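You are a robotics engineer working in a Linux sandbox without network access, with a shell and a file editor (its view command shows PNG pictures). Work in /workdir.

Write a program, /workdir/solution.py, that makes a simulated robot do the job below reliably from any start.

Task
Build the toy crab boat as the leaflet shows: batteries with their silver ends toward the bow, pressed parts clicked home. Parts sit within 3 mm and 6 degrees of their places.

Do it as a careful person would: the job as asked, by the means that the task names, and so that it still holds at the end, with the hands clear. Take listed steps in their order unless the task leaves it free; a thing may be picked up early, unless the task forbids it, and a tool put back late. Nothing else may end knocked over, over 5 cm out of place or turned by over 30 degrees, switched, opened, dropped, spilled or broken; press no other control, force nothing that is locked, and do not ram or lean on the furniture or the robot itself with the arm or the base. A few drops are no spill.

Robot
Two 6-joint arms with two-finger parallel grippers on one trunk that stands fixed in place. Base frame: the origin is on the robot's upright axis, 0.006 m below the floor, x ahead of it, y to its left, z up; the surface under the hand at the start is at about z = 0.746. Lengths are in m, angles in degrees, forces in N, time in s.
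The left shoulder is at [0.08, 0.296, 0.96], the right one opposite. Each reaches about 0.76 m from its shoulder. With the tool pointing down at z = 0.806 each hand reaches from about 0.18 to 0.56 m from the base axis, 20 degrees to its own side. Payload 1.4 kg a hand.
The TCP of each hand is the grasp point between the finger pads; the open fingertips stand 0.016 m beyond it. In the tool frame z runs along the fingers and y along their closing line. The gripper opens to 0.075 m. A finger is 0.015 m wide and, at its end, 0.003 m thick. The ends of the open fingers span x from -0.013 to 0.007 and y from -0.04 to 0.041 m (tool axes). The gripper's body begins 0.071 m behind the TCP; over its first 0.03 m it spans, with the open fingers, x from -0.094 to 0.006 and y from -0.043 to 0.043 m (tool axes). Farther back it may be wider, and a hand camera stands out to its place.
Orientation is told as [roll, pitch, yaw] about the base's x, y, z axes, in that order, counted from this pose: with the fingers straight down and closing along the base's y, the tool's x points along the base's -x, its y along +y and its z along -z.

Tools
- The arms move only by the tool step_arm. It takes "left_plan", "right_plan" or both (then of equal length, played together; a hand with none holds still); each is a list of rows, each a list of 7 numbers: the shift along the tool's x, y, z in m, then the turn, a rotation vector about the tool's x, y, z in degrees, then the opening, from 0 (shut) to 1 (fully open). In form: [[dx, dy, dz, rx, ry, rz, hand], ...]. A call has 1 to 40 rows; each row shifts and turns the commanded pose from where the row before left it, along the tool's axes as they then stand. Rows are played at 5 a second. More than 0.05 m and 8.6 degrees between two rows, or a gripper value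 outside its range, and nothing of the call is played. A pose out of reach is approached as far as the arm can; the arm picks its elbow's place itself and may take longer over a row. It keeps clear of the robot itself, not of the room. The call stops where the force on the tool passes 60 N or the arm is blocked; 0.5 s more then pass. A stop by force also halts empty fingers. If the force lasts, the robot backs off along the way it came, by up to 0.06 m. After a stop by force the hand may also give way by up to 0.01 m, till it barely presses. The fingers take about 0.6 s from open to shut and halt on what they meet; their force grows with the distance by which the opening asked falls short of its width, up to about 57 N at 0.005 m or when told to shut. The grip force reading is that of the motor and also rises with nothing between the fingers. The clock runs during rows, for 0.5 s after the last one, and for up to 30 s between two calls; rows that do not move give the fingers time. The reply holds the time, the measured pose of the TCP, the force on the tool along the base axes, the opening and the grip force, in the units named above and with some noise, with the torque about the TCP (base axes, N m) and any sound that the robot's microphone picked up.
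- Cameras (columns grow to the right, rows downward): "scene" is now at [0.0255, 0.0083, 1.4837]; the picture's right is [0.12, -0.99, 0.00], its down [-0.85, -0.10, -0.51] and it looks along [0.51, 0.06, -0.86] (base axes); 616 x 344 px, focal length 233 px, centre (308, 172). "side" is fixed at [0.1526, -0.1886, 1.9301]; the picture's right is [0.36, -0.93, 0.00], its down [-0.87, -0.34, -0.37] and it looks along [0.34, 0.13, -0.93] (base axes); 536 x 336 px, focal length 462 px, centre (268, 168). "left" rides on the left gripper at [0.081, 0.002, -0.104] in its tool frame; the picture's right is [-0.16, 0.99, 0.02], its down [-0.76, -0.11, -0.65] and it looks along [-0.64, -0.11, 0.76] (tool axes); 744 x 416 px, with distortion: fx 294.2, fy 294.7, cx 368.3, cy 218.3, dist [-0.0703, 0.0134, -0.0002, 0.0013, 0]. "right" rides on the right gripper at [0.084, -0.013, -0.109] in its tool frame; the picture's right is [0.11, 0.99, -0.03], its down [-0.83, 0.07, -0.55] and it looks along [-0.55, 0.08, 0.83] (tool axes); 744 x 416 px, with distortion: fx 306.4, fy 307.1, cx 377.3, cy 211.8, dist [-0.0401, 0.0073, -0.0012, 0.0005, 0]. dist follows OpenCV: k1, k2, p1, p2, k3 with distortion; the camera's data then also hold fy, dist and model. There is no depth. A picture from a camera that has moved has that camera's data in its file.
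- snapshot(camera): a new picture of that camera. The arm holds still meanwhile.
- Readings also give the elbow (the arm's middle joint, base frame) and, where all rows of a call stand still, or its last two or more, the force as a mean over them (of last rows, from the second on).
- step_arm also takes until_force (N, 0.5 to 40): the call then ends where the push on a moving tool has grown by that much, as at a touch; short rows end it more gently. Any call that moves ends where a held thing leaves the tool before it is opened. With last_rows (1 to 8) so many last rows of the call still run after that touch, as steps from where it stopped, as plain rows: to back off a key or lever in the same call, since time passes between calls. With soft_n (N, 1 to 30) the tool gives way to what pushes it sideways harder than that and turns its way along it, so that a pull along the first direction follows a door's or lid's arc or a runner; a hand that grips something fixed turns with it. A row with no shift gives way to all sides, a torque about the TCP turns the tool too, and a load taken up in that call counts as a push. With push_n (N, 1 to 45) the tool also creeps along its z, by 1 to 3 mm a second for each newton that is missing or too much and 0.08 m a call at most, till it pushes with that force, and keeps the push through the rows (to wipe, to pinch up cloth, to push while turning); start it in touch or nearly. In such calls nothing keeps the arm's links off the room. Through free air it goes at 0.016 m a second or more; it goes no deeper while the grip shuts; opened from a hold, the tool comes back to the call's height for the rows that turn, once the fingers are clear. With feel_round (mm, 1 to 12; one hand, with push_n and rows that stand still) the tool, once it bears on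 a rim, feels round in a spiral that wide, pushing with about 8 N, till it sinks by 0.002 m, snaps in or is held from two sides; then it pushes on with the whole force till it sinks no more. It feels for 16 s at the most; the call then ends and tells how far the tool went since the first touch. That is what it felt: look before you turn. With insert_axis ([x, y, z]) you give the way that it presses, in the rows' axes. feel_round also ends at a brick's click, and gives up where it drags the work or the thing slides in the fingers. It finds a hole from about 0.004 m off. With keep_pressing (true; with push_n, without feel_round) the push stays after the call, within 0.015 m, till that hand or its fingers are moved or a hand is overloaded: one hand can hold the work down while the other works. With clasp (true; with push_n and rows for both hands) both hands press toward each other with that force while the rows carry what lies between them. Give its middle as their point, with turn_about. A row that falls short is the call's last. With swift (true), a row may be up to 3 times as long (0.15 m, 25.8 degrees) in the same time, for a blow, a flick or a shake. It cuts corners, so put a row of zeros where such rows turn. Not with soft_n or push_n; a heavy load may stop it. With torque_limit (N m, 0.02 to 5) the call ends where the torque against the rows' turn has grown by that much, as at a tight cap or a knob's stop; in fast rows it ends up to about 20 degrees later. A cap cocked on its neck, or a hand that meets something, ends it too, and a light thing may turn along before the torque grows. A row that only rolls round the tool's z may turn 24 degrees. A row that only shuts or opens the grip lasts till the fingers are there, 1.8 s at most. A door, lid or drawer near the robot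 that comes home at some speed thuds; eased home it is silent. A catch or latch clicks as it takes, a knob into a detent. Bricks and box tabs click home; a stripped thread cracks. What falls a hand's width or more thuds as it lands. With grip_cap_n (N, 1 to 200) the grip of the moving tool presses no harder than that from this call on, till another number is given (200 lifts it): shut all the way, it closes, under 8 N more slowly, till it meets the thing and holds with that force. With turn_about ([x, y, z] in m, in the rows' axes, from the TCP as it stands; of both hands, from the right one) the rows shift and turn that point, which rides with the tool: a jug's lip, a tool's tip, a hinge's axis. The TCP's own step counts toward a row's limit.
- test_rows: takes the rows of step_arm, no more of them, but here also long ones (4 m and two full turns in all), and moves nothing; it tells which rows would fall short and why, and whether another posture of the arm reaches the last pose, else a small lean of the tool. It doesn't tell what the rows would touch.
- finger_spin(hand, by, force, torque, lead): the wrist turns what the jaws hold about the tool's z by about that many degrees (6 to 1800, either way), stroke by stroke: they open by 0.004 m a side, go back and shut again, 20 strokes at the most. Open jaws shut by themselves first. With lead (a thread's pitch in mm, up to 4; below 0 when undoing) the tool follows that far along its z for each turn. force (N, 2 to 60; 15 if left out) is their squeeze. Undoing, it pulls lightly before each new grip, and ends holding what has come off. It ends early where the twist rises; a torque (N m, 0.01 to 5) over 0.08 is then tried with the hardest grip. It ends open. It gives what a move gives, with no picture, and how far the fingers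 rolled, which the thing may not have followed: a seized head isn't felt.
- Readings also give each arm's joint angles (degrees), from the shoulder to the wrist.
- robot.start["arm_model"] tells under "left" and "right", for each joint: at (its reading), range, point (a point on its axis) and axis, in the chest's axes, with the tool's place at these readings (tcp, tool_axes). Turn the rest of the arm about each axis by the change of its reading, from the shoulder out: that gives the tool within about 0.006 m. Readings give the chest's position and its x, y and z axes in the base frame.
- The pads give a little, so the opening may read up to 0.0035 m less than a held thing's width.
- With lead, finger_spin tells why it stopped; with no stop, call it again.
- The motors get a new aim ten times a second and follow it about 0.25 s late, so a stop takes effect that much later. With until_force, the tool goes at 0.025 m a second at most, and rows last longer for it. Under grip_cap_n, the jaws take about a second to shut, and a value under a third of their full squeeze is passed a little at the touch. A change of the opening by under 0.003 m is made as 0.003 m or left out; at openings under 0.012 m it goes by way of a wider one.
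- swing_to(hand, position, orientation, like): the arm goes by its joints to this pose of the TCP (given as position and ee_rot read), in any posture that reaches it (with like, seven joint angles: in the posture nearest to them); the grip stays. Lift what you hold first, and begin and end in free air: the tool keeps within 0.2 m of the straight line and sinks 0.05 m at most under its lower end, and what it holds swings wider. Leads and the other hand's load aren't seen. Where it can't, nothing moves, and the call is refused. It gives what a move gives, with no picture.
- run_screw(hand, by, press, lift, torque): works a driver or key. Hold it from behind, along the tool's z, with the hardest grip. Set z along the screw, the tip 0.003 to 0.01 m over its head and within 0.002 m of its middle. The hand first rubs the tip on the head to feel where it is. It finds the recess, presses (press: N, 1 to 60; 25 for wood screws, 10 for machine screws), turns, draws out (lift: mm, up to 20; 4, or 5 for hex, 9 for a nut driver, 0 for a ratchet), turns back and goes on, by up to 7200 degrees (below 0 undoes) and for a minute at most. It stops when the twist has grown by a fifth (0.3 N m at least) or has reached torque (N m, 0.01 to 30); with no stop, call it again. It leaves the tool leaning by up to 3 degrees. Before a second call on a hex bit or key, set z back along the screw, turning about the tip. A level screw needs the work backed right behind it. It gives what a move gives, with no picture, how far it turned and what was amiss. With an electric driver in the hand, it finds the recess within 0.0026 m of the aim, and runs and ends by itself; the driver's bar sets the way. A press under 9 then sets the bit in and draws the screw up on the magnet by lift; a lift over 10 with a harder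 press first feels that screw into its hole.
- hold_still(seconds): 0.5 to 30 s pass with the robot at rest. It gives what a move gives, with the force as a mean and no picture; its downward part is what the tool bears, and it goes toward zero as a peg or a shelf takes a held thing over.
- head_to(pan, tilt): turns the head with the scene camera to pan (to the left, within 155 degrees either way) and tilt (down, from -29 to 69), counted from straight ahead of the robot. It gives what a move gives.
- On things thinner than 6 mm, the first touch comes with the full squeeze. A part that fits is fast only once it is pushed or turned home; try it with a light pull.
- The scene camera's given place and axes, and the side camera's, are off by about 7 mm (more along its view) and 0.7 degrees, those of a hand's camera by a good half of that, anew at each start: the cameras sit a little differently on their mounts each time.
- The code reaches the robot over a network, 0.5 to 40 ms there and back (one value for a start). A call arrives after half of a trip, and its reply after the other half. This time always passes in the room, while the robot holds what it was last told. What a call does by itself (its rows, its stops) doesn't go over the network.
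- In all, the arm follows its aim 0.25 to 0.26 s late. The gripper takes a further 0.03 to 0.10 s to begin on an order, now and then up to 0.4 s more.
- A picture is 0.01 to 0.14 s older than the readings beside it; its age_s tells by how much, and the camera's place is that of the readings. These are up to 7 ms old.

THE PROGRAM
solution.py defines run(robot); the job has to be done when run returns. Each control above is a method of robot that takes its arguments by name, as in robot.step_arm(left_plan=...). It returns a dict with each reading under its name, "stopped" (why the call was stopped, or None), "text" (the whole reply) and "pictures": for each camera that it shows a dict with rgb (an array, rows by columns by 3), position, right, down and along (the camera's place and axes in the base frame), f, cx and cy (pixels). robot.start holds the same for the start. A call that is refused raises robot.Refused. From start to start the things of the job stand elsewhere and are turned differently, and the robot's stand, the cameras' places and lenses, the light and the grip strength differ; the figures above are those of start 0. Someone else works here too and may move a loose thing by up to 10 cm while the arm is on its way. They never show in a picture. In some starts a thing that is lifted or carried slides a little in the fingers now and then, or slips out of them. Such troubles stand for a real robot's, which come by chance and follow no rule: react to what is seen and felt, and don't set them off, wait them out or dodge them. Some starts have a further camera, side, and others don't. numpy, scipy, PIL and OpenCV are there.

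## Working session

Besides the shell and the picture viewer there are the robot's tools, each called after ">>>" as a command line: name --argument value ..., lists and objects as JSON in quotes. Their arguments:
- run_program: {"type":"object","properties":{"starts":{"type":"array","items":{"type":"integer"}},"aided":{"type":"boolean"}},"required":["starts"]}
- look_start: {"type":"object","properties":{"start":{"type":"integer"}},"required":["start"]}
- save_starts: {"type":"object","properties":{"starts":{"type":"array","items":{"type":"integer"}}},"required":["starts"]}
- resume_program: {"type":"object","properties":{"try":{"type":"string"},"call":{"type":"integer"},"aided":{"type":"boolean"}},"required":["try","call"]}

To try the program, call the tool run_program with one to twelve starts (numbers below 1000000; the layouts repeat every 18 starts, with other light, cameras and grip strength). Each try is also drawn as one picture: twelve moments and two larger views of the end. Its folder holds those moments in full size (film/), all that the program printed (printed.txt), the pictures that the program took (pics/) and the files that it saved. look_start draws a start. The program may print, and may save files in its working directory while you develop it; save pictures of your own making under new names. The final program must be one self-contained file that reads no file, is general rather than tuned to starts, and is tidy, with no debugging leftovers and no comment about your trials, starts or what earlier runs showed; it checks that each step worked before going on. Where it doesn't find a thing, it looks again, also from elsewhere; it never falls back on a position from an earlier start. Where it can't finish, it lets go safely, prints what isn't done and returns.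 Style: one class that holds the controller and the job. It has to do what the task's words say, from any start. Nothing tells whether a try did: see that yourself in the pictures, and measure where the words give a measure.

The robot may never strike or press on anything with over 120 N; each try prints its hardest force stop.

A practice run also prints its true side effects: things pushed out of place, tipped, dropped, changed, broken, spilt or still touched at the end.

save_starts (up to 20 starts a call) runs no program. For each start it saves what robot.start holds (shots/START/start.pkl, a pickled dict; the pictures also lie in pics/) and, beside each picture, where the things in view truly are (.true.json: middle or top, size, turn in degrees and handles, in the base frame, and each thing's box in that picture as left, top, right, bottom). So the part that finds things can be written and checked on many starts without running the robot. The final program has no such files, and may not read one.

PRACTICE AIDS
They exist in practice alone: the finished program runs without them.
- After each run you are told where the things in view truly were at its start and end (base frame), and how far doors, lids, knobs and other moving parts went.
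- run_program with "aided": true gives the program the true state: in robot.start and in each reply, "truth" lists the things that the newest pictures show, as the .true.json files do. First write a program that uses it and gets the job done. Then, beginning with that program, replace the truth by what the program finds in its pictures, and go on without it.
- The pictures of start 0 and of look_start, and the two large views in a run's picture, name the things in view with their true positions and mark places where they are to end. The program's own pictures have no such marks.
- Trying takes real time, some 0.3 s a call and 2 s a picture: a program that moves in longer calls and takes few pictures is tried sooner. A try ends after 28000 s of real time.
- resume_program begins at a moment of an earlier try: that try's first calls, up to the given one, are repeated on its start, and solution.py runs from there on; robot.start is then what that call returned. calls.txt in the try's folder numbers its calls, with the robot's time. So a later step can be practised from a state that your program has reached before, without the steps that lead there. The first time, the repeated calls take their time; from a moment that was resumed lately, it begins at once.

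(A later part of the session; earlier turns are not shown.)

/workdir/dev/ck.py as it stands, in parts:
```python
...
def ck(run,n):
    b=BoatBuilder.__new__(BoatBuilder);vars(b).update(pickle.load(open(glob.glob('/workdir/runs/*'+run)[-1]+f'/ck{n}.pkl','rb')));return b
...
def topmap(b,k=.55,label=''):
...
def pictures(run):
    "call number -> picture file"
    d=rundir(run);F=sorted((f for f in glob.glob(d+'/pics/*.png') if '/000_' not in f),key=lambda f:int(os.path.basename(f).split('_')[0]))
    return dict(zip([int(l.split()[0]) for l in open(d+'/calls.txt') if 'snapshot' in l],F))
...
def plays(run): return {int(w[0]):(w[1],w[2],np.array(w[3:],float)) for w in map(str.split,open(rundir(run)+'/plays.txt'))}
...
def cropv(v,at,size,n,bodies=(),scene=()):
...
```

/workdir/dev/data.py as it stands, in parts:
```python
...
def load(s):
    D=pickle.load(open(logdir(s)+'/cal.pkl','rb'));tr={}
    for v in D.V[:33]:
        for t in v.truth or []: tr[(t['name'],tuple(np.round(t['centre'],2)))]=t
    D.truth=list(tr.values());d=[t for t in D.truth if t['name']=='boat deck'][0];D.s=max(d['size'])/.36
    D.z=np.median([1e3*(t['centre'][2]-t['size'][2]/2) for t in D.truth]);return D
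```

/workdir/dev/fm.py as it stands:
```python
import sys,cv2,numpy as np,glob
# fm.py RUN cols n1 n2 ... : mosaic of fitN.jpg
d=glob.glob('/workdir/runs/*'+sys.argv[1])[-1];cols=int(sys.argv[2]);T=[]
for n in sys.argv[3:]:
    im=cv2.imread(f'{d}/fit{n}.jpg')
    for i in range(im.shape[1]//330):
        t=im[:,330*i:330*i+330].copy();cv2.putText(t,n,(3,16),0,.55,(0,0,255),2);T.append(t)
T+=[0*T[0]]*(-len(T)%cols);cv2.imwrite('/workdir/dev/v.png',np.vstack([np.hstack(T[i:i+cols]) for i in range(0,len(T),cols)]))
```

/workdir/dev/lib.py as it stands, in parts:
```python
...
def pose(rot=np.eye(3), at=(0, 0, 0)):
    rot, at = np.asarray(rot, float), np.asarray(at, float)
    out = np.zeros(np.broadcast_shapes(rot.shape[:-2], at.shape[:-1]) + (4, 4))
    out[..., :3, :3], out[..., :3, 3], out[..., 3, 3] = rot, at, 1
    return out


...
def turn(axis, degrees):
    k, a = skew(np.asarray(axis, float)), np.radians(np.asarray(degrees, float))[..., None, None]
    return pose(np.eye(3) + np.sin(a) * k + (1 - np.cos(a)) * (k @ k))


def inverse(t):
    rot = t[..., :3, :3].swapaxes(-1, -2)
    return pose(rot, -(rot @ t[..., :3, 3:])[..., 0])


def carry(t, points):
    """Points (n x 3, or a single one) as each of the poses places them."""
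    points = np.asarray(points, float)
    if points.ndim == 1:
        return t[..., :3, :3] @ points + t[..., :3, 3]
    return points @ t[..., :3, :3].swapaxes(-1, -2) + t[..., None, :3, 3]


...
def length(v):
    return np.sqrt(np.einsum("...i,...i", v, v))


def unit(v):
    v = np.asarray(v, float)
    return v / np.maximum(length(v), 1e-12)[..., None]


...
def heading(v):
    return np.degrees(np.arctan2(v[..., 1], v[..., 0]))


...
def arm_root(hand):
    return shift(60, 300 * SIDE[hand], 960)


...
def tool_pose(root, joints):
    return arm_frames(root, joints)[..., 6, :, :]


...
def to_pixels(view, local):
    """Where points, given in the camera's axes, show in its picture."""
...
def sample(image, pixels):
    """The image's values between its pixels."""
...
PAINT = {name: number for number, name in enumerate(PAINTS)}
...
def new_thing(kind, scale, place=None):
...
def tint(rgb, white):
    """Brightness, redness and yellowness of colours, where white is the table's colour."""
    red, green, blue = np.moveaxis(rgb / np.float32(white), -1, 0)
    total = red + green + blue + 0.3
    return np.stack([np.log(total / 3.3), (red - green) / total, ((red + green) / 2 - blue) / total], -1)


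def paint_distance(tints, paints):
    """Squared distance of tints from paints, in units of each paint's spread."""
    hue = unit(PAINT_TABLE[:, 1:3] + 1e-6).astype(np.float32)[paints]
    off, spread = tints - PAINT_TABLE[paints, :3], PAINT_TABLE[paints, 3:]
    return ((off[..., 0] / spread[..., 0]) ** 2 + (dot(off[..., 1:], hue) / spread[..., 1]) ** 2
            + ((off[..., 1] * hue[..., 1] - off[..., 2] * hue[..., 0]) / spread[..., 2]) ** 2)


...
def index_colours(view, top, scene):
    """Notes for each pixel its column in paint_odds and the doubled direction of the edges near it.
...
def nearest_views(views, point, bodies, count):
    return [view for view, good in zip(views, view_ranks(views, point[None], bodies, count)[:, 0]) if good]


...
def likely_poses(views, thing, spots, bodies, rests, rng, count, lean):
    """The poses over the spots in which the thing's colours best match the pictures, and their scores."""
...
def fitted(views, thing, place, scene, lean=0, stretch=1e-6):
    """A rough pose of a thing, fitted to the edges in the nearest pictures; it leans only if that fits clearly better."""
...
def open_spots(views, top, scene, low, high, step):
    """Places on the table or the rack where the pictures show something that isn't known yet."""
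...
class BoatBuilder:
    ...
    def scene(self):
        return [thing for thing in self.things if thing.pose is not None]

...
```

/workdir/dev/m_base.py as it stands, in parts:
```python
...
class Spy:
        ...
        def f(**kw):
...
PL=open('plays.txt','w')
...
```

View /workdir/dev/v.png

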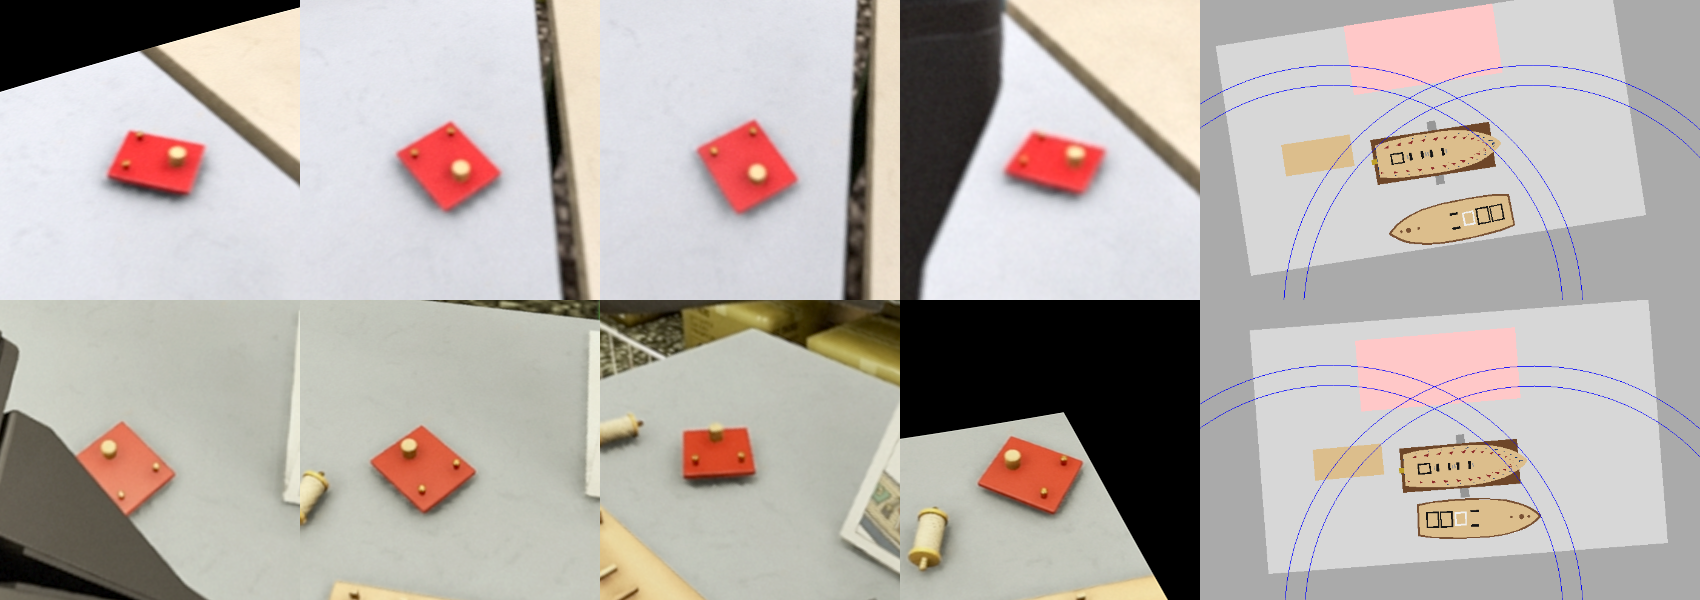

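```bash
cd /workdir/dev; cat > t1.py <<'E'
from ck import *
for run,at,yaw in (('034_start18',(712,-497,10),48),('034_start34',(676,312,10),-124)):
    b,V=pickle.load(open('/tmp/'+run+'.pkl','rb'));at=np.array(at,float);sc=b.scene()
    for v in V: index_colours(v,b.top,sc)
    for v in nearest_views(V,at,[],4):
        c=sample(v.rgb,to_pixels(v,carry(inverse(v.pose),at[None])));t=tint(c,v.white);print(v.hand,c,v.white,(100*t).round(),paint_distance(t,PAINT['red']))
    spots=open_spots(V,b.top,sc,b.top.min(0),(850,b.top[:,1].max()),4);p=new_thing('roof',b.scale)
    print(len(spots),(length(spots-at)<30).sum())
    P,S=likely_poses(V,p,spots,sc,p.rests[:1],b.rng,8,0)
    for q,s in zip(P,S): print(q[:3,3],round(heading(q[:3,0])),round(s),'%.2f'%fitted(V,p,q,sc).score)
E
python3 t1.py
```

```text
right [[255  45  45]] [218. 219. 226.] [[-57.  51.  26.]] [6.]
right [[242  44  47]] [218. 219. 226.] [[-60.  50.  25.]] [5.2]
right [[237  49  51]] [218. 219. 226.] [[-59.  47.  23.]] [3.6]
right [[255  42  42]] [218. 219. 226.] [[-58.  53.  27.]] [6.9]
6206 157
[ 707.3 -497.8    0. ] 49 20794 0.34
[ 707.9 -497.     0. ] -130 20216 0.27
[ 704.3 -504.1    0. ] -41 17633 0.13
[ 701.4 -502.     0. ] 138 17587 0.15
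[259.3 197.8   0. ] 165 -1800 0.06
[256.9 198.9   0. ] 158 -1909 0.06
[260.5 197.3   0. ] -114 -2412 0.09
[259.3 197.3   0. ] -16 -2504 0.07
left [[225 106  76]] [179. 181. 169.] [[-24.  26.  18.]] [5.9]
left [[214  75  45]] [179. 181. 169.] [[-42.  36.  25.]] [7.]
left [[192  84  32]] [179. 181. 169.] [[-49.  30.  29.]] [27.1]
left [[215  66  36]] [179. 181. 169.] [[-46.  40.  27.]] [8.7]
5787 132
[661.9 332.6   0. ] 61 10191 0.35
[663.1 336.5   0. ] 146 8740 0.21
[664.7 337.4   0. ] -127 8486 0.42
[662.1 335.6   0. ] -32 7989 0.21
[648.7 314.    0. ] -128 1988 0.18
[ 694.  -547.4    0. ] 158 -890 0.13
[ 696.5 -549.4    0. ] -27 -1297 0.11
[ 696.6 -546.7    0. ] -115 -1838 0.10
```

```bash
cd /workdir/dev; cat >> ck.py <<'E'
def cropl(v,at,size,n,lines):
    im=cropv(v,at,size,n);a=np.array(at)-v.pose[:3,3];d=length(a);a=a/d;r=unit(np.cross(a,Z));W=pose(np.stack([r,np.cross(a,r),a],1),v.pose[:3,3]);f=n*d/size
    for l in lines:
        if l.view is v:
            p=carry(inverse(W)@l.body.pose,l.edges.points)
            for q,w in zip(p[:,:2]/p[:,2:]*f+n/2,l.fit):
                if abs(q).max()<3000: cv2.circle(im,(int(q[0]*16),int(q[1]*16)),10,(255,0,255) if w<.25 else (255,255,0) if l.body is lines[0].body else (0,255,0),-1,cv2.LINE_AA,4)
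    return im
def spy_fit():
    import lib;F=[];f=lib.fit_edges
    def g(*a,**k): r=f(*a,**k);F.append(r);return r
    lib.fit_edges=g;return F
E
cat > t1.py <<'E'
from ck import *
F=spy_fit();R=[]
for run,at,yaw in (('034_start18',(707.3,-497.8,0),49),('034_start34',(664.7,337.4,0),-127)):
    b,V=pickle.load(open('/tmp/'+run+'.pkl','rb'));at=np.array(at,float);sc=b.scene();p=new_thing('roof',b.scale)
    r=fitted(V,p,pose(at=at)@turn(Z,yaw),sc);print(r.pose[:3,3],r.score,b.scale)
    R.append(np.hstack([cropl(l.view,at+8*Z,110,280,F[-1].lines) for l in F[-1].lines]))
    r=fitted(V,p,pose(at=at)@turn(Z,yaw),sc,stretch=.05);print(r.pose[:3,3],r.score,r.grown)
cv2.imwrite('v.png',np.vstack(R))
E
python3 t1.py
```

```text
[ 709.8 -497.5   -1.2] 0.34655598071842 1.036550538890026
[ 709.6 -497.4   -0.6] 0.3613747158534783 0.9898198281278597
[662.3 330.1  -1.2] 0.425016644722278 1.0233177368352089
[662.3 330.1  -1. ] 0.423467680029434 0.9973044251827776
```

View /workdir/dev/v.png

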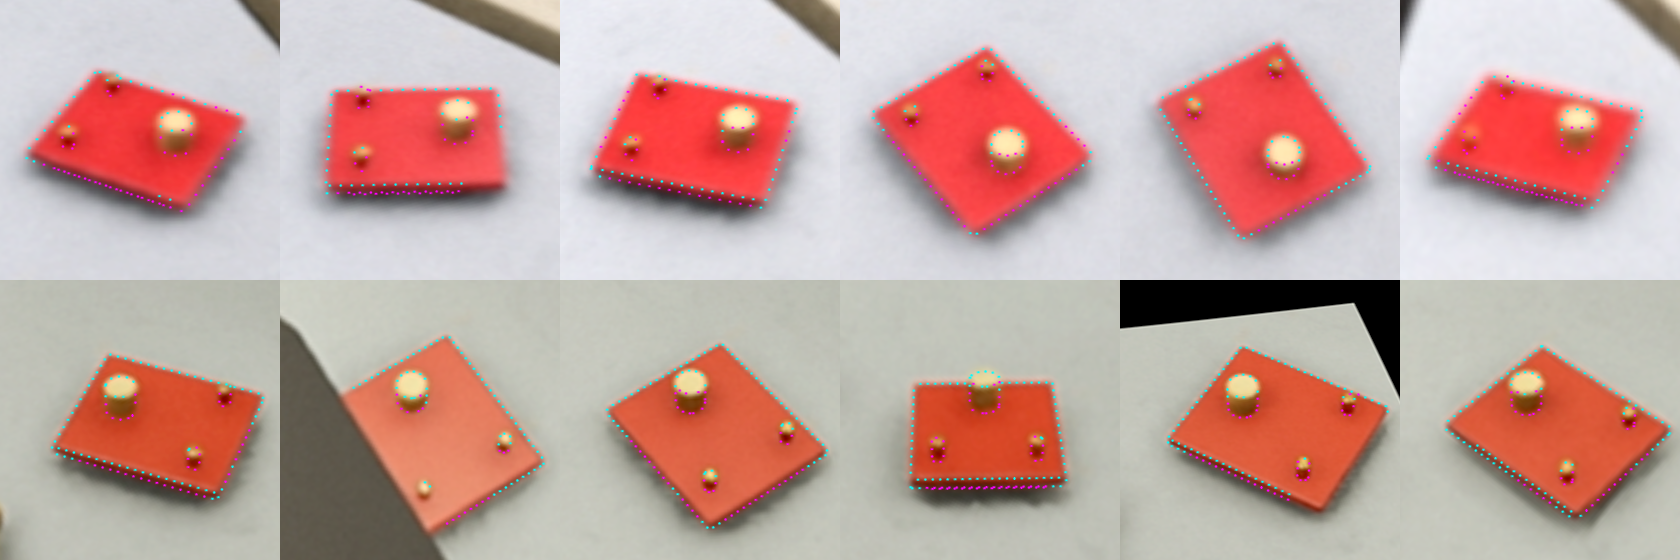

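```bash
cd /workdir; cat dev/pl; dev/l1 034_start18 732 762 | cut -c1-200 | head -20; dev/pl 034_start18 745 760; grep -m3 "out of reach" runs/034_start18/log.txt; dev/pl 034_start18 812 836;
```

```text
#!/usr/bin/env python3
# pl RUN from to : joint moves and leads of each play
import sys,glob,numpy as np
np.set_printoptions(precision=2,suppress=True,linewidth=200)
f=lambda v,p=2:' '.join(('%.*f'%(p,x)).replace('0.','.') if abs(x)>.015 else '_' for x in v)
for l in open(glob.glob('/workdir/runs/*'+sys.argv[1])[-1]+'/plays.txt'):
    w=l.split();v=np.array(w[3:27],float).reshape(4,6)
    if int(sys.argv[2])<=int(w[0])<=int(sys.argv[3]): print(w[0],w[1][:4],w[2][0],'ask',f(v[3]-v[0],1),'|mv',f(v[2]-v[0]),'|left',f(v[3]-v[2],1))
732 boat [0 0 0]
732 misfit [0 0 0 0 0 0]
732 ===== deck True
732 ===== creel
732 pick creel [681.6 491.8 -0.3] up[0 0 1] hd111 left c22 w31 op47 tilt 40>40 to[326.8 -35.1 0]
735 refit [49] [95] mv [1.1 -0.6 -0.4] 0.7 c
742 refit [30] [94] mv [0.4 -1 0] 0.2 c
747 settle 5 2.2
749 picked True op 30.1 38.1
753 refit [37] [92] mv [-0.6 0 0.6] 1.8 c
758 ! left hand out of reach, approached as far as the arm can: row 4 (row 4: the arm would meet the robot's body; short by 0.012 
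760 pick creel [328.7 -36.6 0] up[0 -0 1] hd64 left c10 w40 op56 tilt 20>20 to[526.8 82.5 77.8]
745 sett l ask -.2 .7 -.2 .7 .5 -.3 |mv -.02 -.02 .09 -.07 _ _ |left -.2 .7 -.3 .7 .5 -.3
746 sett l ask -.2 .7 -.2 .7 .7 -.3 |mv -.02 _ .04 .02 .32 -.03 |left -.2 .7 -.2 .6 .4 -.3
747 sett l ask -.2 .7 -.2 .6 .4 .7 |mv .04 .03 -.07 .03 _ .11 |left -.2 .7 -.1 .6 .4 .6
748 set_ l ask -.2 .7 -.1 .6 .4 .6 |mv _ _ _ _ _ .21 |left -.2 .7 -.1 .6 .4 .4
749 glid l ask -.3 -5.3 -4.2 7.1 .5 .5 |mv -.07 -2.91 -3.74 7.15 _ .26 |left -.3 -2.4 -.4 -.0 .5 .3
751 glid l ask -73.5 -45.6 86.9 -36.0 16.8 21.9 |mv -73.40 -46.85 86.96 -35.34 16.22 21.56 |left -.1 1.3 -.0 -.6 .6 .4
754 glid l ask -.6 7.2 2.9 -11.1 1.7 -.7 |mv -.08 6.32 1.70 -9.40 .79 -.14 |left -.5 .9 1.2 -1.7 .9 -.5
755 glid l ask -.5 2.2 1.3 -3.1 .9 -.8 |mv -.04 .98 .48 -2.39 .08 -.23 |left -.5 1.2 .8 -.8 .8 -.5
756 push l ask _ _ _ _ _ _ |mv .05 -.05 _ _ .06 .05 |left -.0 .0 _ _ -.1 -.0
757 set_ l ask -.0 .0 _ _ -.1 -.0 |mv .03 -.02 _ _ -.06 -.02 |left -.1 .1 _ .0 _ -.0
760 glid l ask -1.6 -6.3 3.5 3.2 .9 1.5 |mv -1.54 -6.24 3.52 3.39 1.02 1.53 |left -.0 -.1 -.1 -.2 -.1 _
 758 1183 1344   ! left hand out of reach, approached as far as the arm can: row 4 (row 4: the arm would meet the robot's body; short by 0.012 m and 0.0 degrees)
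 810 1264 1426     ! left hand out of reach, approached as far as the arm can: row 2 (row 2: the arm would meet the robot's body; short by 0.005 m and 1.0 degrees)
 813 1266 1427      ! left hand out of reach, approached as far as the arm can: row 2 (row 2: the arm would meet the robot's body; short by 0.009 m and 0.0 degrees)
812 glid l ask -.1 1.5 _ -1.7 .1 _ |mv -.12 1.46 -.04 -1.87 .10 _ |left .0 .0 .0 .1 _ _
815 sett l ask _ .3 .0 -.4 _ _ |mv -.12 .29 .03 -.57 _ _ |left .1 .0 _ .1 _ _
818 sett l ask -.1 .1 -.0 _ .1 _ |mv -.04 .09 -.04 .09 .02 .03 |left -.1 .0 _ -.1 .1 -.0
821 sett l ask .1 .3 .0 -.2 .1 -.2 |mv .06 .31 _ -.16 _ -.23 |left .0 .0 .0 -.0 .1 .0
824 sett l ask .1 .1 -.0 -.0 _ -.0 |mv _ _ _ _ _ _ |left .1 .1 -.0 -.0 _ -.0
827 sett l ask .2 .0 _ -.0 _ -.0 |mv .09 _ _ _ _ _ |left .1 .0 _ -.0 _ -.0
830 glid l ask _ 1.2 _ -.6 .0 -.0 |mv -.06 1.24 .03 -.77 .06 _ |left .1 _ -.0 .2 -.0 -.0
833 sett l ask _ _ _ _ _ _ |mv _ _ _ _ _ _ |left _ _ _ _ _ _
836 sett l ask _ _ _ _ _ _ |mv _ _ _ _ _ _ |left _ _ _ _ _ _
```

```bash
cd /workdir; grep -h "out of reach" runs/0[23]*/log.txt | sed -E 's/.*\(row [0-9]+: ([^;]*);.*/\1/' | cut -c1-80 | sort | uniq -c | sort -rn | head; cat > dev/t1.py <<'E'
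from ck import *
import re
for d in sorted(glob.glob('/workdir/runs/03[0-4]*')):
    run=d[14:];PL=plays(run);last=-99
    for l in open(d+'/log.txt'):
        if 'out of reach' in l:
            n=int(l.split()[0])
            if n-last>40:
                k=min(x for x in PL if x>=n);w,h,x=PL[k];o=[PL[j] for j in PL if j<n and PL[j][1]!=h][-1]
                print(run,n,w,h,x[:6].round(),'>',x[12:18].round(),tool_pose(arm_root(h),x[12:18])[:3,3].round(),'other',o[2][12:18].round(),tool_pose(arm_root(o[1]),o[2][12:18])[:3,3].round(),re.sub(r'.*\(row','',l.strip())[:45])
            last=n
E
python3 dev/t1.py; cat src/37_robot.py
```

```text
    135 the arm would meet the other arm
     22 the arm would meet the robot's body
      4 joint 4 at its end (1 is at the shoulder)
      1 the arm is stretched
      1 the arm can't take that pose from this posture
033_start16 1747 settle right [21. 64. 31. 88.  3. 67.] > [21. 64. 33. 86.  3. 67.] [ 517. -158.  867.] other [-42.  22. 121.  -7. -10. -92.] [433. -11. 872.]  2: joint 4 at its end (1 is at the shoulder)
033_start16 1841 settle right [22. 64. 30. 88.  2. 67.] > [22. 64. 32. 86.  2. 67.] [ 519. -152.  868.] other [-42.  22. 121.  -7. -10. -92.] [433. -11. 872.]  2: joint 4 at its end (1 is at the shoulder)
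033_start16 2108 glide right [ 63.  45.  84.  38. -13. -43.] > [ 61.  50.  81.  39. -10. -42.] [280.  98. 768.] other [ 38. -11.  90.  66.   1.  -1.] [ 297.  488. 1104.]  5: the arm would meet the robot's body; shor
033_start16 2363 glide right [  -4.   45.   99.   68.   12. -100.] > [  5.  19. 144.   9.  28.   3.] [ 272. -202.  766.] other [ 38. -11.  90.  66.   1.  -1.] [ 297.  489. 1104.]  21: the arm would meet the robot's body; sho
034_start18 758 glide left [-57.  33. 126. -19.  19.  25.] > [-58.  27. 129. -16.  20.  27.] [311. -32. 790.] other [-40. -11.  90.  68.  -0.  -2.] [ 284. -488. 1101.]  4: the arm would meet the robot's body; shor
034_start18 810 glide left [-25.   5. 148.  11.   1.   6.] > [-26.   6. 148.   9.   1.   6.] [273. 195. 786.] other [-40. -10.  89.  68.  -0.  -3.] [ 287. -489. 1100.]  2: the arm would meet the robot's body; shor
034_start18 928 settle left [-20.  71.  18.  84. -14. -59.] > [-20.  68.  24.  82. -14. -60.] [542. 124. 864.] other [ 48.  23. 102.  14.  -2.  80.] [435.  48. 930.]  2: joint 4 at its end (1 is at the shoulder)
034_start18 1179 settle left [-20.  70.  19.  84. -11. -58.] > [-20.  68.  24.  82. -11. -58.] [541. 126. 862.] other [ 36.  23. 101.  18.  15. 102.] [479.   3. 929.]  1: joint 4 at its end (1 is at the shoulder)
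034_start34 220 glide right [-42. -11.  90.  71.  -0.  -4.] > [16. 55. 46. 56. 25. 40.] [ 577. -101.  898.] other [-34.  62.  48.  57. -12. -54.] [505.   6. 810.]  19: the arm would meet the other arm; short 
034_start34 387 settle left [-33.  58.  62.  33. -28. -51.] > [-33.  58.  62.  33. -28. -51.] [510. -47. 800.] other [ 45.  22.  89.  61. -23. -73.] [351. -43. 929.]  1: the arm would meet the other arm; short b
034_start34 1194 glide left [-25.  38.  81.  13. -24. -54.] > [-57.  15.  95.  32.  28.  73.] [354. -78. 987.] other [23. 58. 51. 67. 11. 62.] [ 513. -111.  832.]  37: the arm would meet the other arm; short 
034_start34 2257 glide right [-42. -11.  90.  71.  -1.  -5.] > [ 53.  29. 115.  19.  -7. -27.] [284.  -6. 782.] other [ 38. -11.  90.  65.   1.  -1.] [ 295.  488. 1102.]  19: the arm would meet the robot's body; sho
# ---------------------------------------------------------------- the robot's own shape

# Sections of a finger: z, its two ends along x, and its inner and outer face beyond half the opening.
FINGER = np.array([(-58, -94, 6.3, 2.8, 23), (-50, -76, 6.3, 2.5, 22), (-40, -57, 6.3, 1.8, 19),
                   (-30, -44, 6.3, 1.2, 14.5), (-20, -34, 6.3, .7, 10), (-10, -25, 6.3, .4, 6),
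                   (0, -18, 6.3, .2, 4.2), (10, -11, 5.5, 0, 2.5), (15.5, -6, 3, 0, 1.2)])


def finger_shape(side, margin):
    rings = [[(x, side * y, z + margin) for x, y in ((fore + margin, outer + margin), (aft - margin, outer + margin),
                                                     (aft - margin, inner), (fore + margin, inner))][::side]
             for z, aft, fore, inner, outer in FINGER]
    return [loft(rings, "robot")]


FINGER_MESHES = {side: mesh_of(finger_shape(side, 0.8)) for side in (1, -1)}
PALM_MESH = mesh_of([block("robot", -44, 0, 106, 132, -95, -56), block("robot", -44, 0, 80, 80, -230, -95),
                     block("robot", 30, 0, 100, 24, -135, -112)])
CAMERA_MESH = mesh_of([block("robot", 0, 0, 44, 44, -34, 4)])
LINK_MESHES = {j: mesh_of([rod("robot", 58, -50, length(np.array(LINKS[j + 1])) + 50,
                               turn(Y, np.degrees(np.arctan2(LINKS[j + 1][0], LINKS[j + 1][2]))))]) for j in (1, 2, 3)}


def arm_bodies(frames, opening, mount, own):
    """What of an arm can hide things from a camera, which may be its own."""
    bodies = [(PALM_MESH, frames[6])] + [(FINGER_MESHES[s], frames[6] @ shift(y=s * opening / 2)) for s in (1, -1)]
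    if not own:
        bodies += [(CAMERA_MESH, frames[6] @ mount)] + [(LINK_MESHES[j], frames[j]) for j in LINK_MESHES]
    return [Record(mesh=mesh, pose=place) for mesh, place in bodies]
```

```bash
cd /workdir; grep -l test_rows runs/*/solution.py | head; grep -h -i -m3 "would" runs/00*/printed.txt | cut -c1-500 | head -8
```

```text
runs/006_start0/solution.py
  ! right hand out of reach, approached as far as the arm can: row 5 (row 5: the arm would meet the other arm; short by 0.037 m and 6.0 degrees)
  ! right hand out of reach, approached as far as the arm can: row 1 (row 1: the arm would meet the other arm; short by 0.024 m and 3.0 degrees)
  ! right hand out of reach, approached as far as the arm can: row 9 (row 9: the arm would meet the other arm; short by 0.016 m and 6.0 degrees)
{'stopped': None, 'text': "right hand would fall short: row 2 (row 2: the arm can't take that pose from this posture; short by 0.844 m and 0.0 degrees; no clear posture reaches the last pose from here)", 'right hand would fall short': "row 2 (row 2: the arm can't take that pose from this posture; short by 0.844 m and 0.0 degrees; no clear posture reaches the last pose from here)", 'pictures': {}}
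  ! left hand out of reach, approached as far as the arm can: row 1 (row 1: the arm would meet the robot's body; short by 0.004 m and 1.0 degrees)
```

```bash
cd /workdir; dev/l1 034_start20 747 772; dev/pl 034_start20 752 765; dev/l1 034_start20 137 152;  dev/pl 034_start20 142 151; python3 dev/fm.py 034_start20 4 $(ls runs/034_start20 | grep -E '^fit(7[4-7][0-9]|1[34][0-9]).jpg' | tr -dc '0-9\n' | grep -v -E '747|137')
```

```text
747 refit [54 64] [194 959] mv [-0.6 0 -0.1] 0.3 c [0.6 -0.1 0.4] [0.4 0.2 0.3] [0.5 0 0.3]
747 misfit [-0.8 -0.7 -0.4 0.1 0.1 -0.3]
747 ===== ring True
747 ===== mast
747 pick mast [310.4 369.9 0.5] up[-0 0 1] hd117 left c8 w7 op23 tilt 10>10 to[289.1 193.8 0]
752 refit [72] [244] mv [-0.6 -0.5 -0] 0.4 c
757 picked True op 7.3 48.7
760 refit [79] [79] mv [-0.4 0.2 0.3] 0.6 c
764 ! heard: thud
765 pick mast [287.8 193.8 0] up[0 0 1] hd147 right c12 w7 op23 tilt 35>35 to[584.9 -26.7 77.1]
770 refit [6] [255] mv [0.1 -1.2 0.4] 1.8 c
770 noappr
770 picked False op 22.8 0.1
753 glid l ask 1.7 6.1 4.1 -1.1 .1 -2.3 |mv 1.20 5.33 3.22 -9.30 .09 -1.60 |left .5 .8 .9 -.8 _ -.7
754 glid l ask 1.0 3.3 2.1 -4.7 .6 -1.2 |mv .34 2.41 1.43 -3.96 .02 -.68 |left .6 .9 .7 -.8 .6 -.5
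755 sett l ask .6 .5 .4 -.4 .8 -.7 |mv .13 _ _ -.02 .18 -.02 |left .5 .5 .3 -.4 .6 -.7
756 set_ l ask .5 .5 .3 -.4 .6 -.7 |mv .08 -.06 -.27 -.05 .45 -.22 |left .4 .6 .6 -.3 .2 -.4
757 glid l ask .3 -7.9 -3.8 1.2 .2 -.3 |mv .02 -6.88 -2.59 9.48 .04 -.06 |left .3 -1.0 -1.2 .7 .2 -.3
758 glid l ask -28.5 1.3 -13.8 1.2 -9.4 59.1 |mv -28.20 9.26 -12.44 9.10 -8.87 58.77 |left -.3 1.1 -1.4 1.1 -.6 .3
761 glid l ask -.4 6.6 2.2 -7.2 .6 -1.0 |mv -.04 5.18 2.08 -6.89 .17 -.67 |left -.4 1.4 .1 -.4 .4 -.4
762 glid l ask -.4 2.5 -1.2 -1.7 .8 .9 |mv _ .87 -.38 -.23 .12 .25 |left -.4 1.6 -.8 -1.5 .7 .7
763 push l ask _ _ _ _ _ _ |mv .04 -.12 _ .26 -.12 .04 |left -.0 .1 _ -.3 .1 -.0
764 set_ l ask -.0 .1 _ -.3 .1 -.0 |mv .03 _ _ _ _ -.02 |left -.1 .1 _ -.3 .1 -.0
765 glid l ask -.7 -7.0 -7.9 13.3 -.1 .8 |mv -.50 -5.44 -7.30 12.99 _ .40 |left -.2 -1.6 -.6 .3 -.0 .4
137 refit [63 57] [172 530] mv [0 0 0.2] 0.5 c [0.1 0.1 -0.2] [0 -0.2 -0] [0.1 -0.1 -0.1]
137 misfit [-0.2 0 0.3 0.1 -0.4 0.3]
137 ===== ballast True
137 ===== motor
137 pick motor [428.4 303.5 -0.5] up[0 0 1] hd-165 left c14 w25 op41 tilt 6>5 to[525.7 194.6 27.6]
142 refit [48] [94] mv [-0.4 0.1 0.2] 0.8 c
150 LOST
152 picked False op 48.3 0.0
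143 glid l ask -1.0 4.8 3.3 -7.2 -.8 -1.1 |mv -.80 3.37 2.94 -6.64 -.21 -.40 |left -.2 1.4 .4 -.5 -.6 -.7
144 glid l ask .4 2.8 1.8 -3.4 -.7 -.6 |mv .24 1.33 1.57 -3.08 -.23 -.07 |left .1 1.5 .3 -.3 -.5 -.5
145 sett l ask .5 .7 .3 -.3 -.4 .8 |mv .17 -.06 .15 -.10 .05 .21 |left .4 .7 .1 -.2 -.4 .5
146 sett l ask .2 .7 -1.3 -.2 -.4 -.8 |mv _ _ -.44 _ -.02 -.24 |left .2 .7 -.8 -.2 -.4 -.6
147 sett l ask .2 .7 -.6 .7 -.4 -.3 |mv .03 -.05 .03 .18 -.10 -.12 |left .2 .7 -.6 .6 -.3 -.2
148 sett l ask .2 .7 1.0 .4 -.3 .7 |mv -.03 .05 .51 _ _ .11 |left .2 .6 .5 .4 -.3 .6
149 sett l ask .2 .6 -1.2 .4 .3 .8 |mv _ _ -.49 .16 .16 .30 |left .2 .6 -.8 .3 .2 .5
150 set_ l ask .2 .6 -.8 .3 .2 .5 |mv .02 -.03 _ .02 -.04 _ |left .2 .6 -.8 .2 .2 .5
151 set_ l ask .2 .6 -.8 .2 .2 .5 |mv _ _ _ _ _ _ |left .2 .6 -.8 .2 .2 .5
```

```bash
cd /workdir; dev/l1 034_start20 152 178 | grep -v refit; sed -n '758,770p' runs/034_start20/calls.txt | tr '\n' ';'; cat > dev/t1.py <<'E'
from ck import *
P=pictures('034_start20');b=ck('034_start20',747);print(b.top.round())
A=np.hstack([cv2.imread(P[760]),cv2.imread(P[770])]);cv2.imwrite('/workdir/dev/v.png',np.hstack([A,cv2.resize(topmap(b),(600,416))])[::1,::1])
E
python3 dev/t1.py
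```

```text
152 picked False op 48.3 0.0
158 search 14 2 None
162 search 50 3 None
171 search 140 6 0.53
177 search 14 2 0.42
177 locate True [528 309.4 -0.1] up[0 0 1] hd-166
177 pick motor [528 309.4 -0.1] up[0 0 1] hd-166 left c16 w31 op47 tilt 16>15 to[525.7 194.6 27.6]
758 1297.7 s step_arm;759 1298.5 s swing_to;760 1298.5 s snapshot;761 1300.3 s step_arm;762 1302.0 s step_arm;763 1303.0 s step_arm;764 1304.5 s step_arm;765 1306.9 s step_arm;766 1312.0 s step_arm;767 1312.7 s swing_to;768 1319.5 s step_arm;769 1320.3 s swing_to;770 1320.3 s snapshot;[[ 135.  593.]
 [ 433. -563.]
 [1104. -391.]
 [ 806.  766.]]
```

View /workdir/dev/v.png

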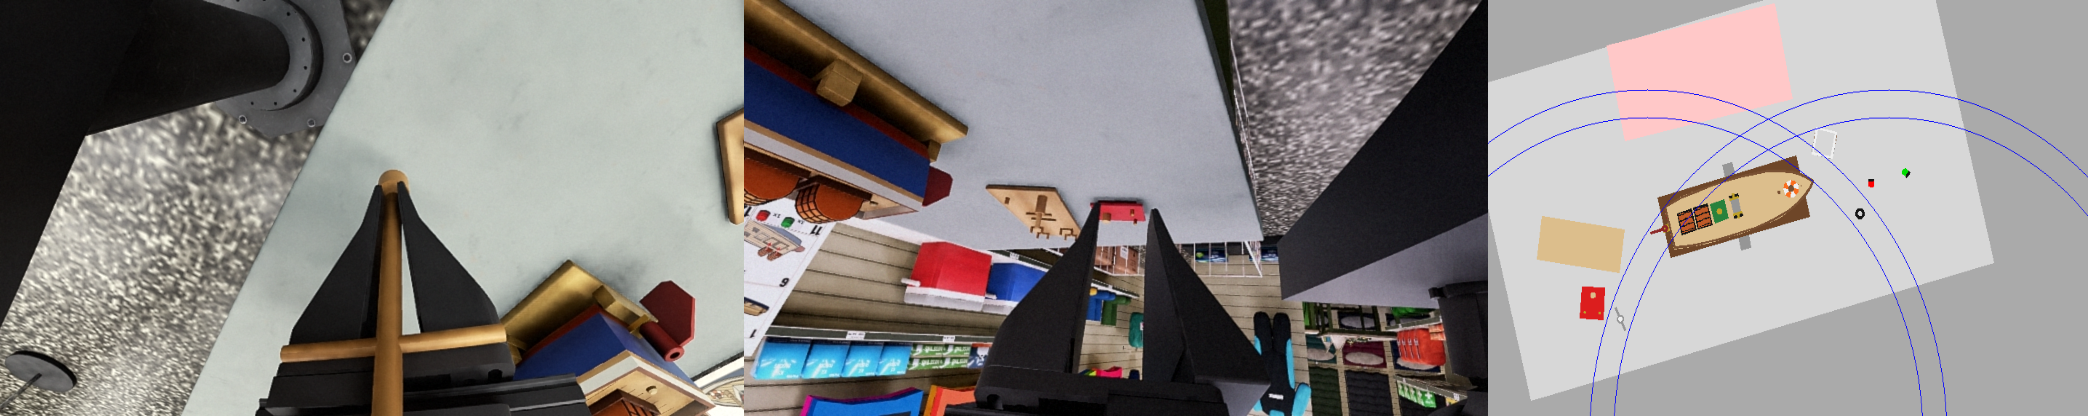

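```bash
cd /workdir; dev/l1 034_start34 554 895 | grep -v "settle\|^[0-9]* slid" | cut -c1-120 | head -70; python3 dev/fm.py 034_start34 6 587 623 635 769 791 893 2>&1 | tail -1; ls runs/034_start34 | grep -E '^fit([5-8][0-9][0-9]).jpg' | tr -dc '0-9\n' | tr '\n' ' '
```

```text
554 ===== gather True
554 ===== deck
554 pick deck [346.4 -137 0.2] up[0 -0 1] hd-88 right c9 w48 op64 tilt 10>10 to[504.7 -97.8 72.3]
557 refit [52] [590] mv [0.4 0.6 -0.1] 0.1 c
562 picked True op 48.1 32.6
563 ! stopped in row 6 (right hand): the held thing left the tool; the commanded pose is now the measured one
565 NO WAY right [32.2 23.1 102.2 40.6 9.5 60.1] [26.9 60 42.8 74.6 9.7 67.3]
565 LOST
571 search 14 2 0.55
571 locate True [369 -120.2 4.3] up[-0 0.1 1] hd-88
571 pick deck [369 -120.2 4.3] up[-0 0.1 1] hd-88 right c10 w51 op67 tilt 14>10 to[504.7 -97.8 72.3]
574 refit [53] [608] mv [-0.2 -0.1 0.2] 0.1 c
580 picked True op 50.0 32.5
587 boat [0 0 0]
599 refit [22 39] [1136 382] mv [0.1 0.5 -1.6] 1.0 c [0 0.4 0.6] [-0.6 -0.3 -0.4] [0.3 -0.2 -0]
608 inserted False [-0.6 0.7 9.1 0.3 0.3 0.2] entry 7.8
611 refit [28 31] [1155 348] mv [-1.9 -0.5 -1.4] 1.7 c [0 -0.5 0.8] [-0.4 1.1 -0.9] [0.2 -0.6 0.1]
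623 boat [0 0 0]
635 boat [-0.4 -3.1 -0.1]
647 inserted False [-0.9 -2.7 9.2 -0.3 0.1 0.5] entry 7.8
650 boat [0 0 0]
662 refit [30 38] [1138 377] mv [-2.3 0.2 -1] 2.1 c [-0.5 0.3 1.9] [0.2 0.1 -0.3] [0.3 -0.4 -0.3]
674 refit [60 39] [1157 371] mv [0.3 0 -0.9] 0.6 c [-0.1 -0.2 -0.4] [0 0 -0.2] [-0.2 0.1 0.1]
686 inserted False [0.6 0.2 6.6 -0.1 -0.3 0.3] entry 7.8
691 refit [64 60] [1115 145] mv [1 0.5 -0.8] 0.7 c [0.5 0.2 -0.2] [-1.1 0.8 0.4] [0.7 -2 -0]
703 refit [62 45] [1106 141] mv [1.1 0.5 -0.8] 0.7 c [0.8 0.2 -0.3] [-0.9 -0.3 0.3] [0.5 -0.4 0]
715 refit [61 49] [1115 199] mv [0.9 1.2 -1.1] 0.7 c [0.5 0.8 -0.5] [-0.6 -0.9 1.1] [0.4 -0.7 -0.2]
727 inserted False [0.3 1.3 8 0.4 -0.2 0] entry 7.8
730 refit [62 48] [1118 213] mv [0.8 0.8 -1.1] 1.1 c [0.3 0.6 -0.4] [-0.5 -0.5 0.3] [0.2 -0.5 -0]
736 inserted False [1.2 0.4 7.9 0.4 -0.4 -0] entry 7.8
739 refit [59 53] [1121 209] mv [1 -0.1 -2.7] 1.5 c [0.5 -0.3 -1.6] [-0.8 0.3 -1] [-0.3 0.1 0.3]
751 inserted False [1.7 1 7.1 0.3 -0.4 0.1] entry 7.8
756 refit [60 47] [1159 412] mv [0.1 0.1 -1.7] 1.5 c [-0.2 0.1 -0.5] [0.4 -0 -0.6] [-0.5 0.5 0.3]
768 refit [58 45] [1148 402] mv [-0.1 0.2 -1.7] 1.6 c [-0.3 0.3 -0.4] [0.4 -0.1 -0.6] [-0.3 -0.3 0.1]
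777 inserted True [1.4 -1.9 4.9 -0.2 -0.4 -0.1] entry 7.8
784 pressed False [18] op 50.0
791 boat [0.1 3.4 0]
791 misfit [0.3 -3.7 4.3 1.4 -1 -0.6]
791 pick deck [502.7 -97.5 76] up[0 0 1] hd-88 right c10 w48 op64 tilt 34>35 to[506.4 -97 71.7]
794 refit [73] [555] mv [-0.5 0 -0] 0.2 c
808 picked True op 48.1 33.5
815 refit [62 38] [972 273] mv [0.4 -0.7 0.5] 0.7 c [0.5 -0.4 0.1] [-0.2 0.5 -0.4] [-0.6 -0 -0]
827 refit [62 34] [973 251] mv [0.6 -0.4 0.5] 0.4 c [0.7 -0.5 0.2] [-0.3 0.3 -0.4] [-0.7 0.4 -0]
835 inserted False [-0.3 0.4 6.9 0.1 0.1 -0] entry 7.8
838 refit [61 35] [977 240] mv [-0.1 0.3 0.1] 0.3 c [0 0.1 -0.1] [0 -0.1 -0.2] [-0.2 -0.5 0]
849 inserted False [-0.7 0.3 6.5 0.3 0.1 -0.1] entry 7.8
852 refit [62 36] [997 241] mv [0 0.8 0.8] 0.2 c [0.1 0.5 0.6] [-0 -0.1 -0.5] [-0.4 -1.1 -0]
864 refit [61 39] [987 250] mv [0.3 0.1 0.4] 0.3 c [0.4 -0.2 0.2] [-0.3 0.2 -0.1] [-0.2 -0 -0.1]
876 refit [61 40] [991 261] mv [0.3 0.4 0.4] 0.2 c [0.4 0.1 0.2] [-0.3 0.1 -0.3] [-0.5 -0.7 -0]
879 inserted True [0.9 -2.1 4.5 -0.7 -0.2 0.1] entry 7.8
886 pressed False [18] op 48.1
893 boat [0 0 0]
893 misfit [0.9 -0 1.7 1.2 -0.6 -0.4]
893 tamp
AttributeError: 'NoneType' object has no attribute 'shape'
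511 515 527 532 549 557 574 587 599 611 623 635 650 662 674 691 703 715 730 739 756 768 791 794 815 827 838 852 864 876 893 896 
```

```bash
cd /workdir; cat > dev/fv.py <<'E'
# fv.py RUN cols n... : whole pictures taken at or before call n (negative: the one before)
from ck import *
P=pictures(sys.argv[1]);cols=int(sys.argv[2]);T=[]
for n in sys.argv[3:]:
    k=max(x for x in P if x<=int(n));t=cv2.resize(cv2.imread(P[k]),(560,313),interpolation=cv2.INTER_AREA);cv2.putText(t,str(k),(3,16),0,.55,(0,0,255),2);T.append(t)
T+=[0*T[0]]*(-len(T)%cols);cv2.imwrite('/workdir/dev/v.png',np.vstack([np.hstack(T[i:i+cols]) for i in range(0,len(T),cols)]))
E
python3 dev/fv.py 034_start34 3 598 599 715 768 875 876 893 896 981; dev/sm 034_start34 | grep "deck:" | cut -c850-2600
```

```text
] 1094:boat [11.6 -1.6 0] m[-0.4 2.2 1 0.6 1.4 0.1] <1094R c10 w48> 1110:boat [-12.1 5.2 0.1] 1110:slid True 2 [6.5 2.2] x x x 1158:boat [0 0 0.] x 1170:boat [0 0 0.] x 1182:boat [0 0 0.] x !left hand out of reach, approached as  1196:NO WAY left [-55.1 16.5 94.8 37 27.2 73.9] [-54.7 24.9 94.8  1196:NOWATCH !right hand out of reach, approached as !right hand out of reach, approached as !right hand out of reach, approached as !right hand out of reach, approached as !right hand out of reach, approached as !right hand out of reach, approached as !right hand out of reach, approached as !right hand out of reach, approached as !right hand out of reach, approached as !right hand out of reach, approached as 1230:boat [-2.6 1.6 -0.1] !right hand out of reach, approached as !right hand out of reach, approached as !right hand out of reach, approached as !right hand out of reach, approached as !right hand out of reach, approached as !right hand out of reach, approached as !right hand out of reach, approached as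 !right hand out of reach, approached as !right hand out of reach, approached as !right hand out of reach, approached as !right hand out of reach, approached as !right hand out of reach, approached as !right hand out of reach, approached as !right hand out of reach, approached as !right hand out of reach, approached as !right hand out of reach, approached as !right hand out of reach, approached as !right hand out of reach, approached as !right hand out of reach, approached as !right hand out of reach, approached as x !right hand out of reach, approached as !right hand out of reach, approached as !right hand out of reach, approached as !right hand out of reach, approached as !right hand out of reach, approached as !right hand ou
```

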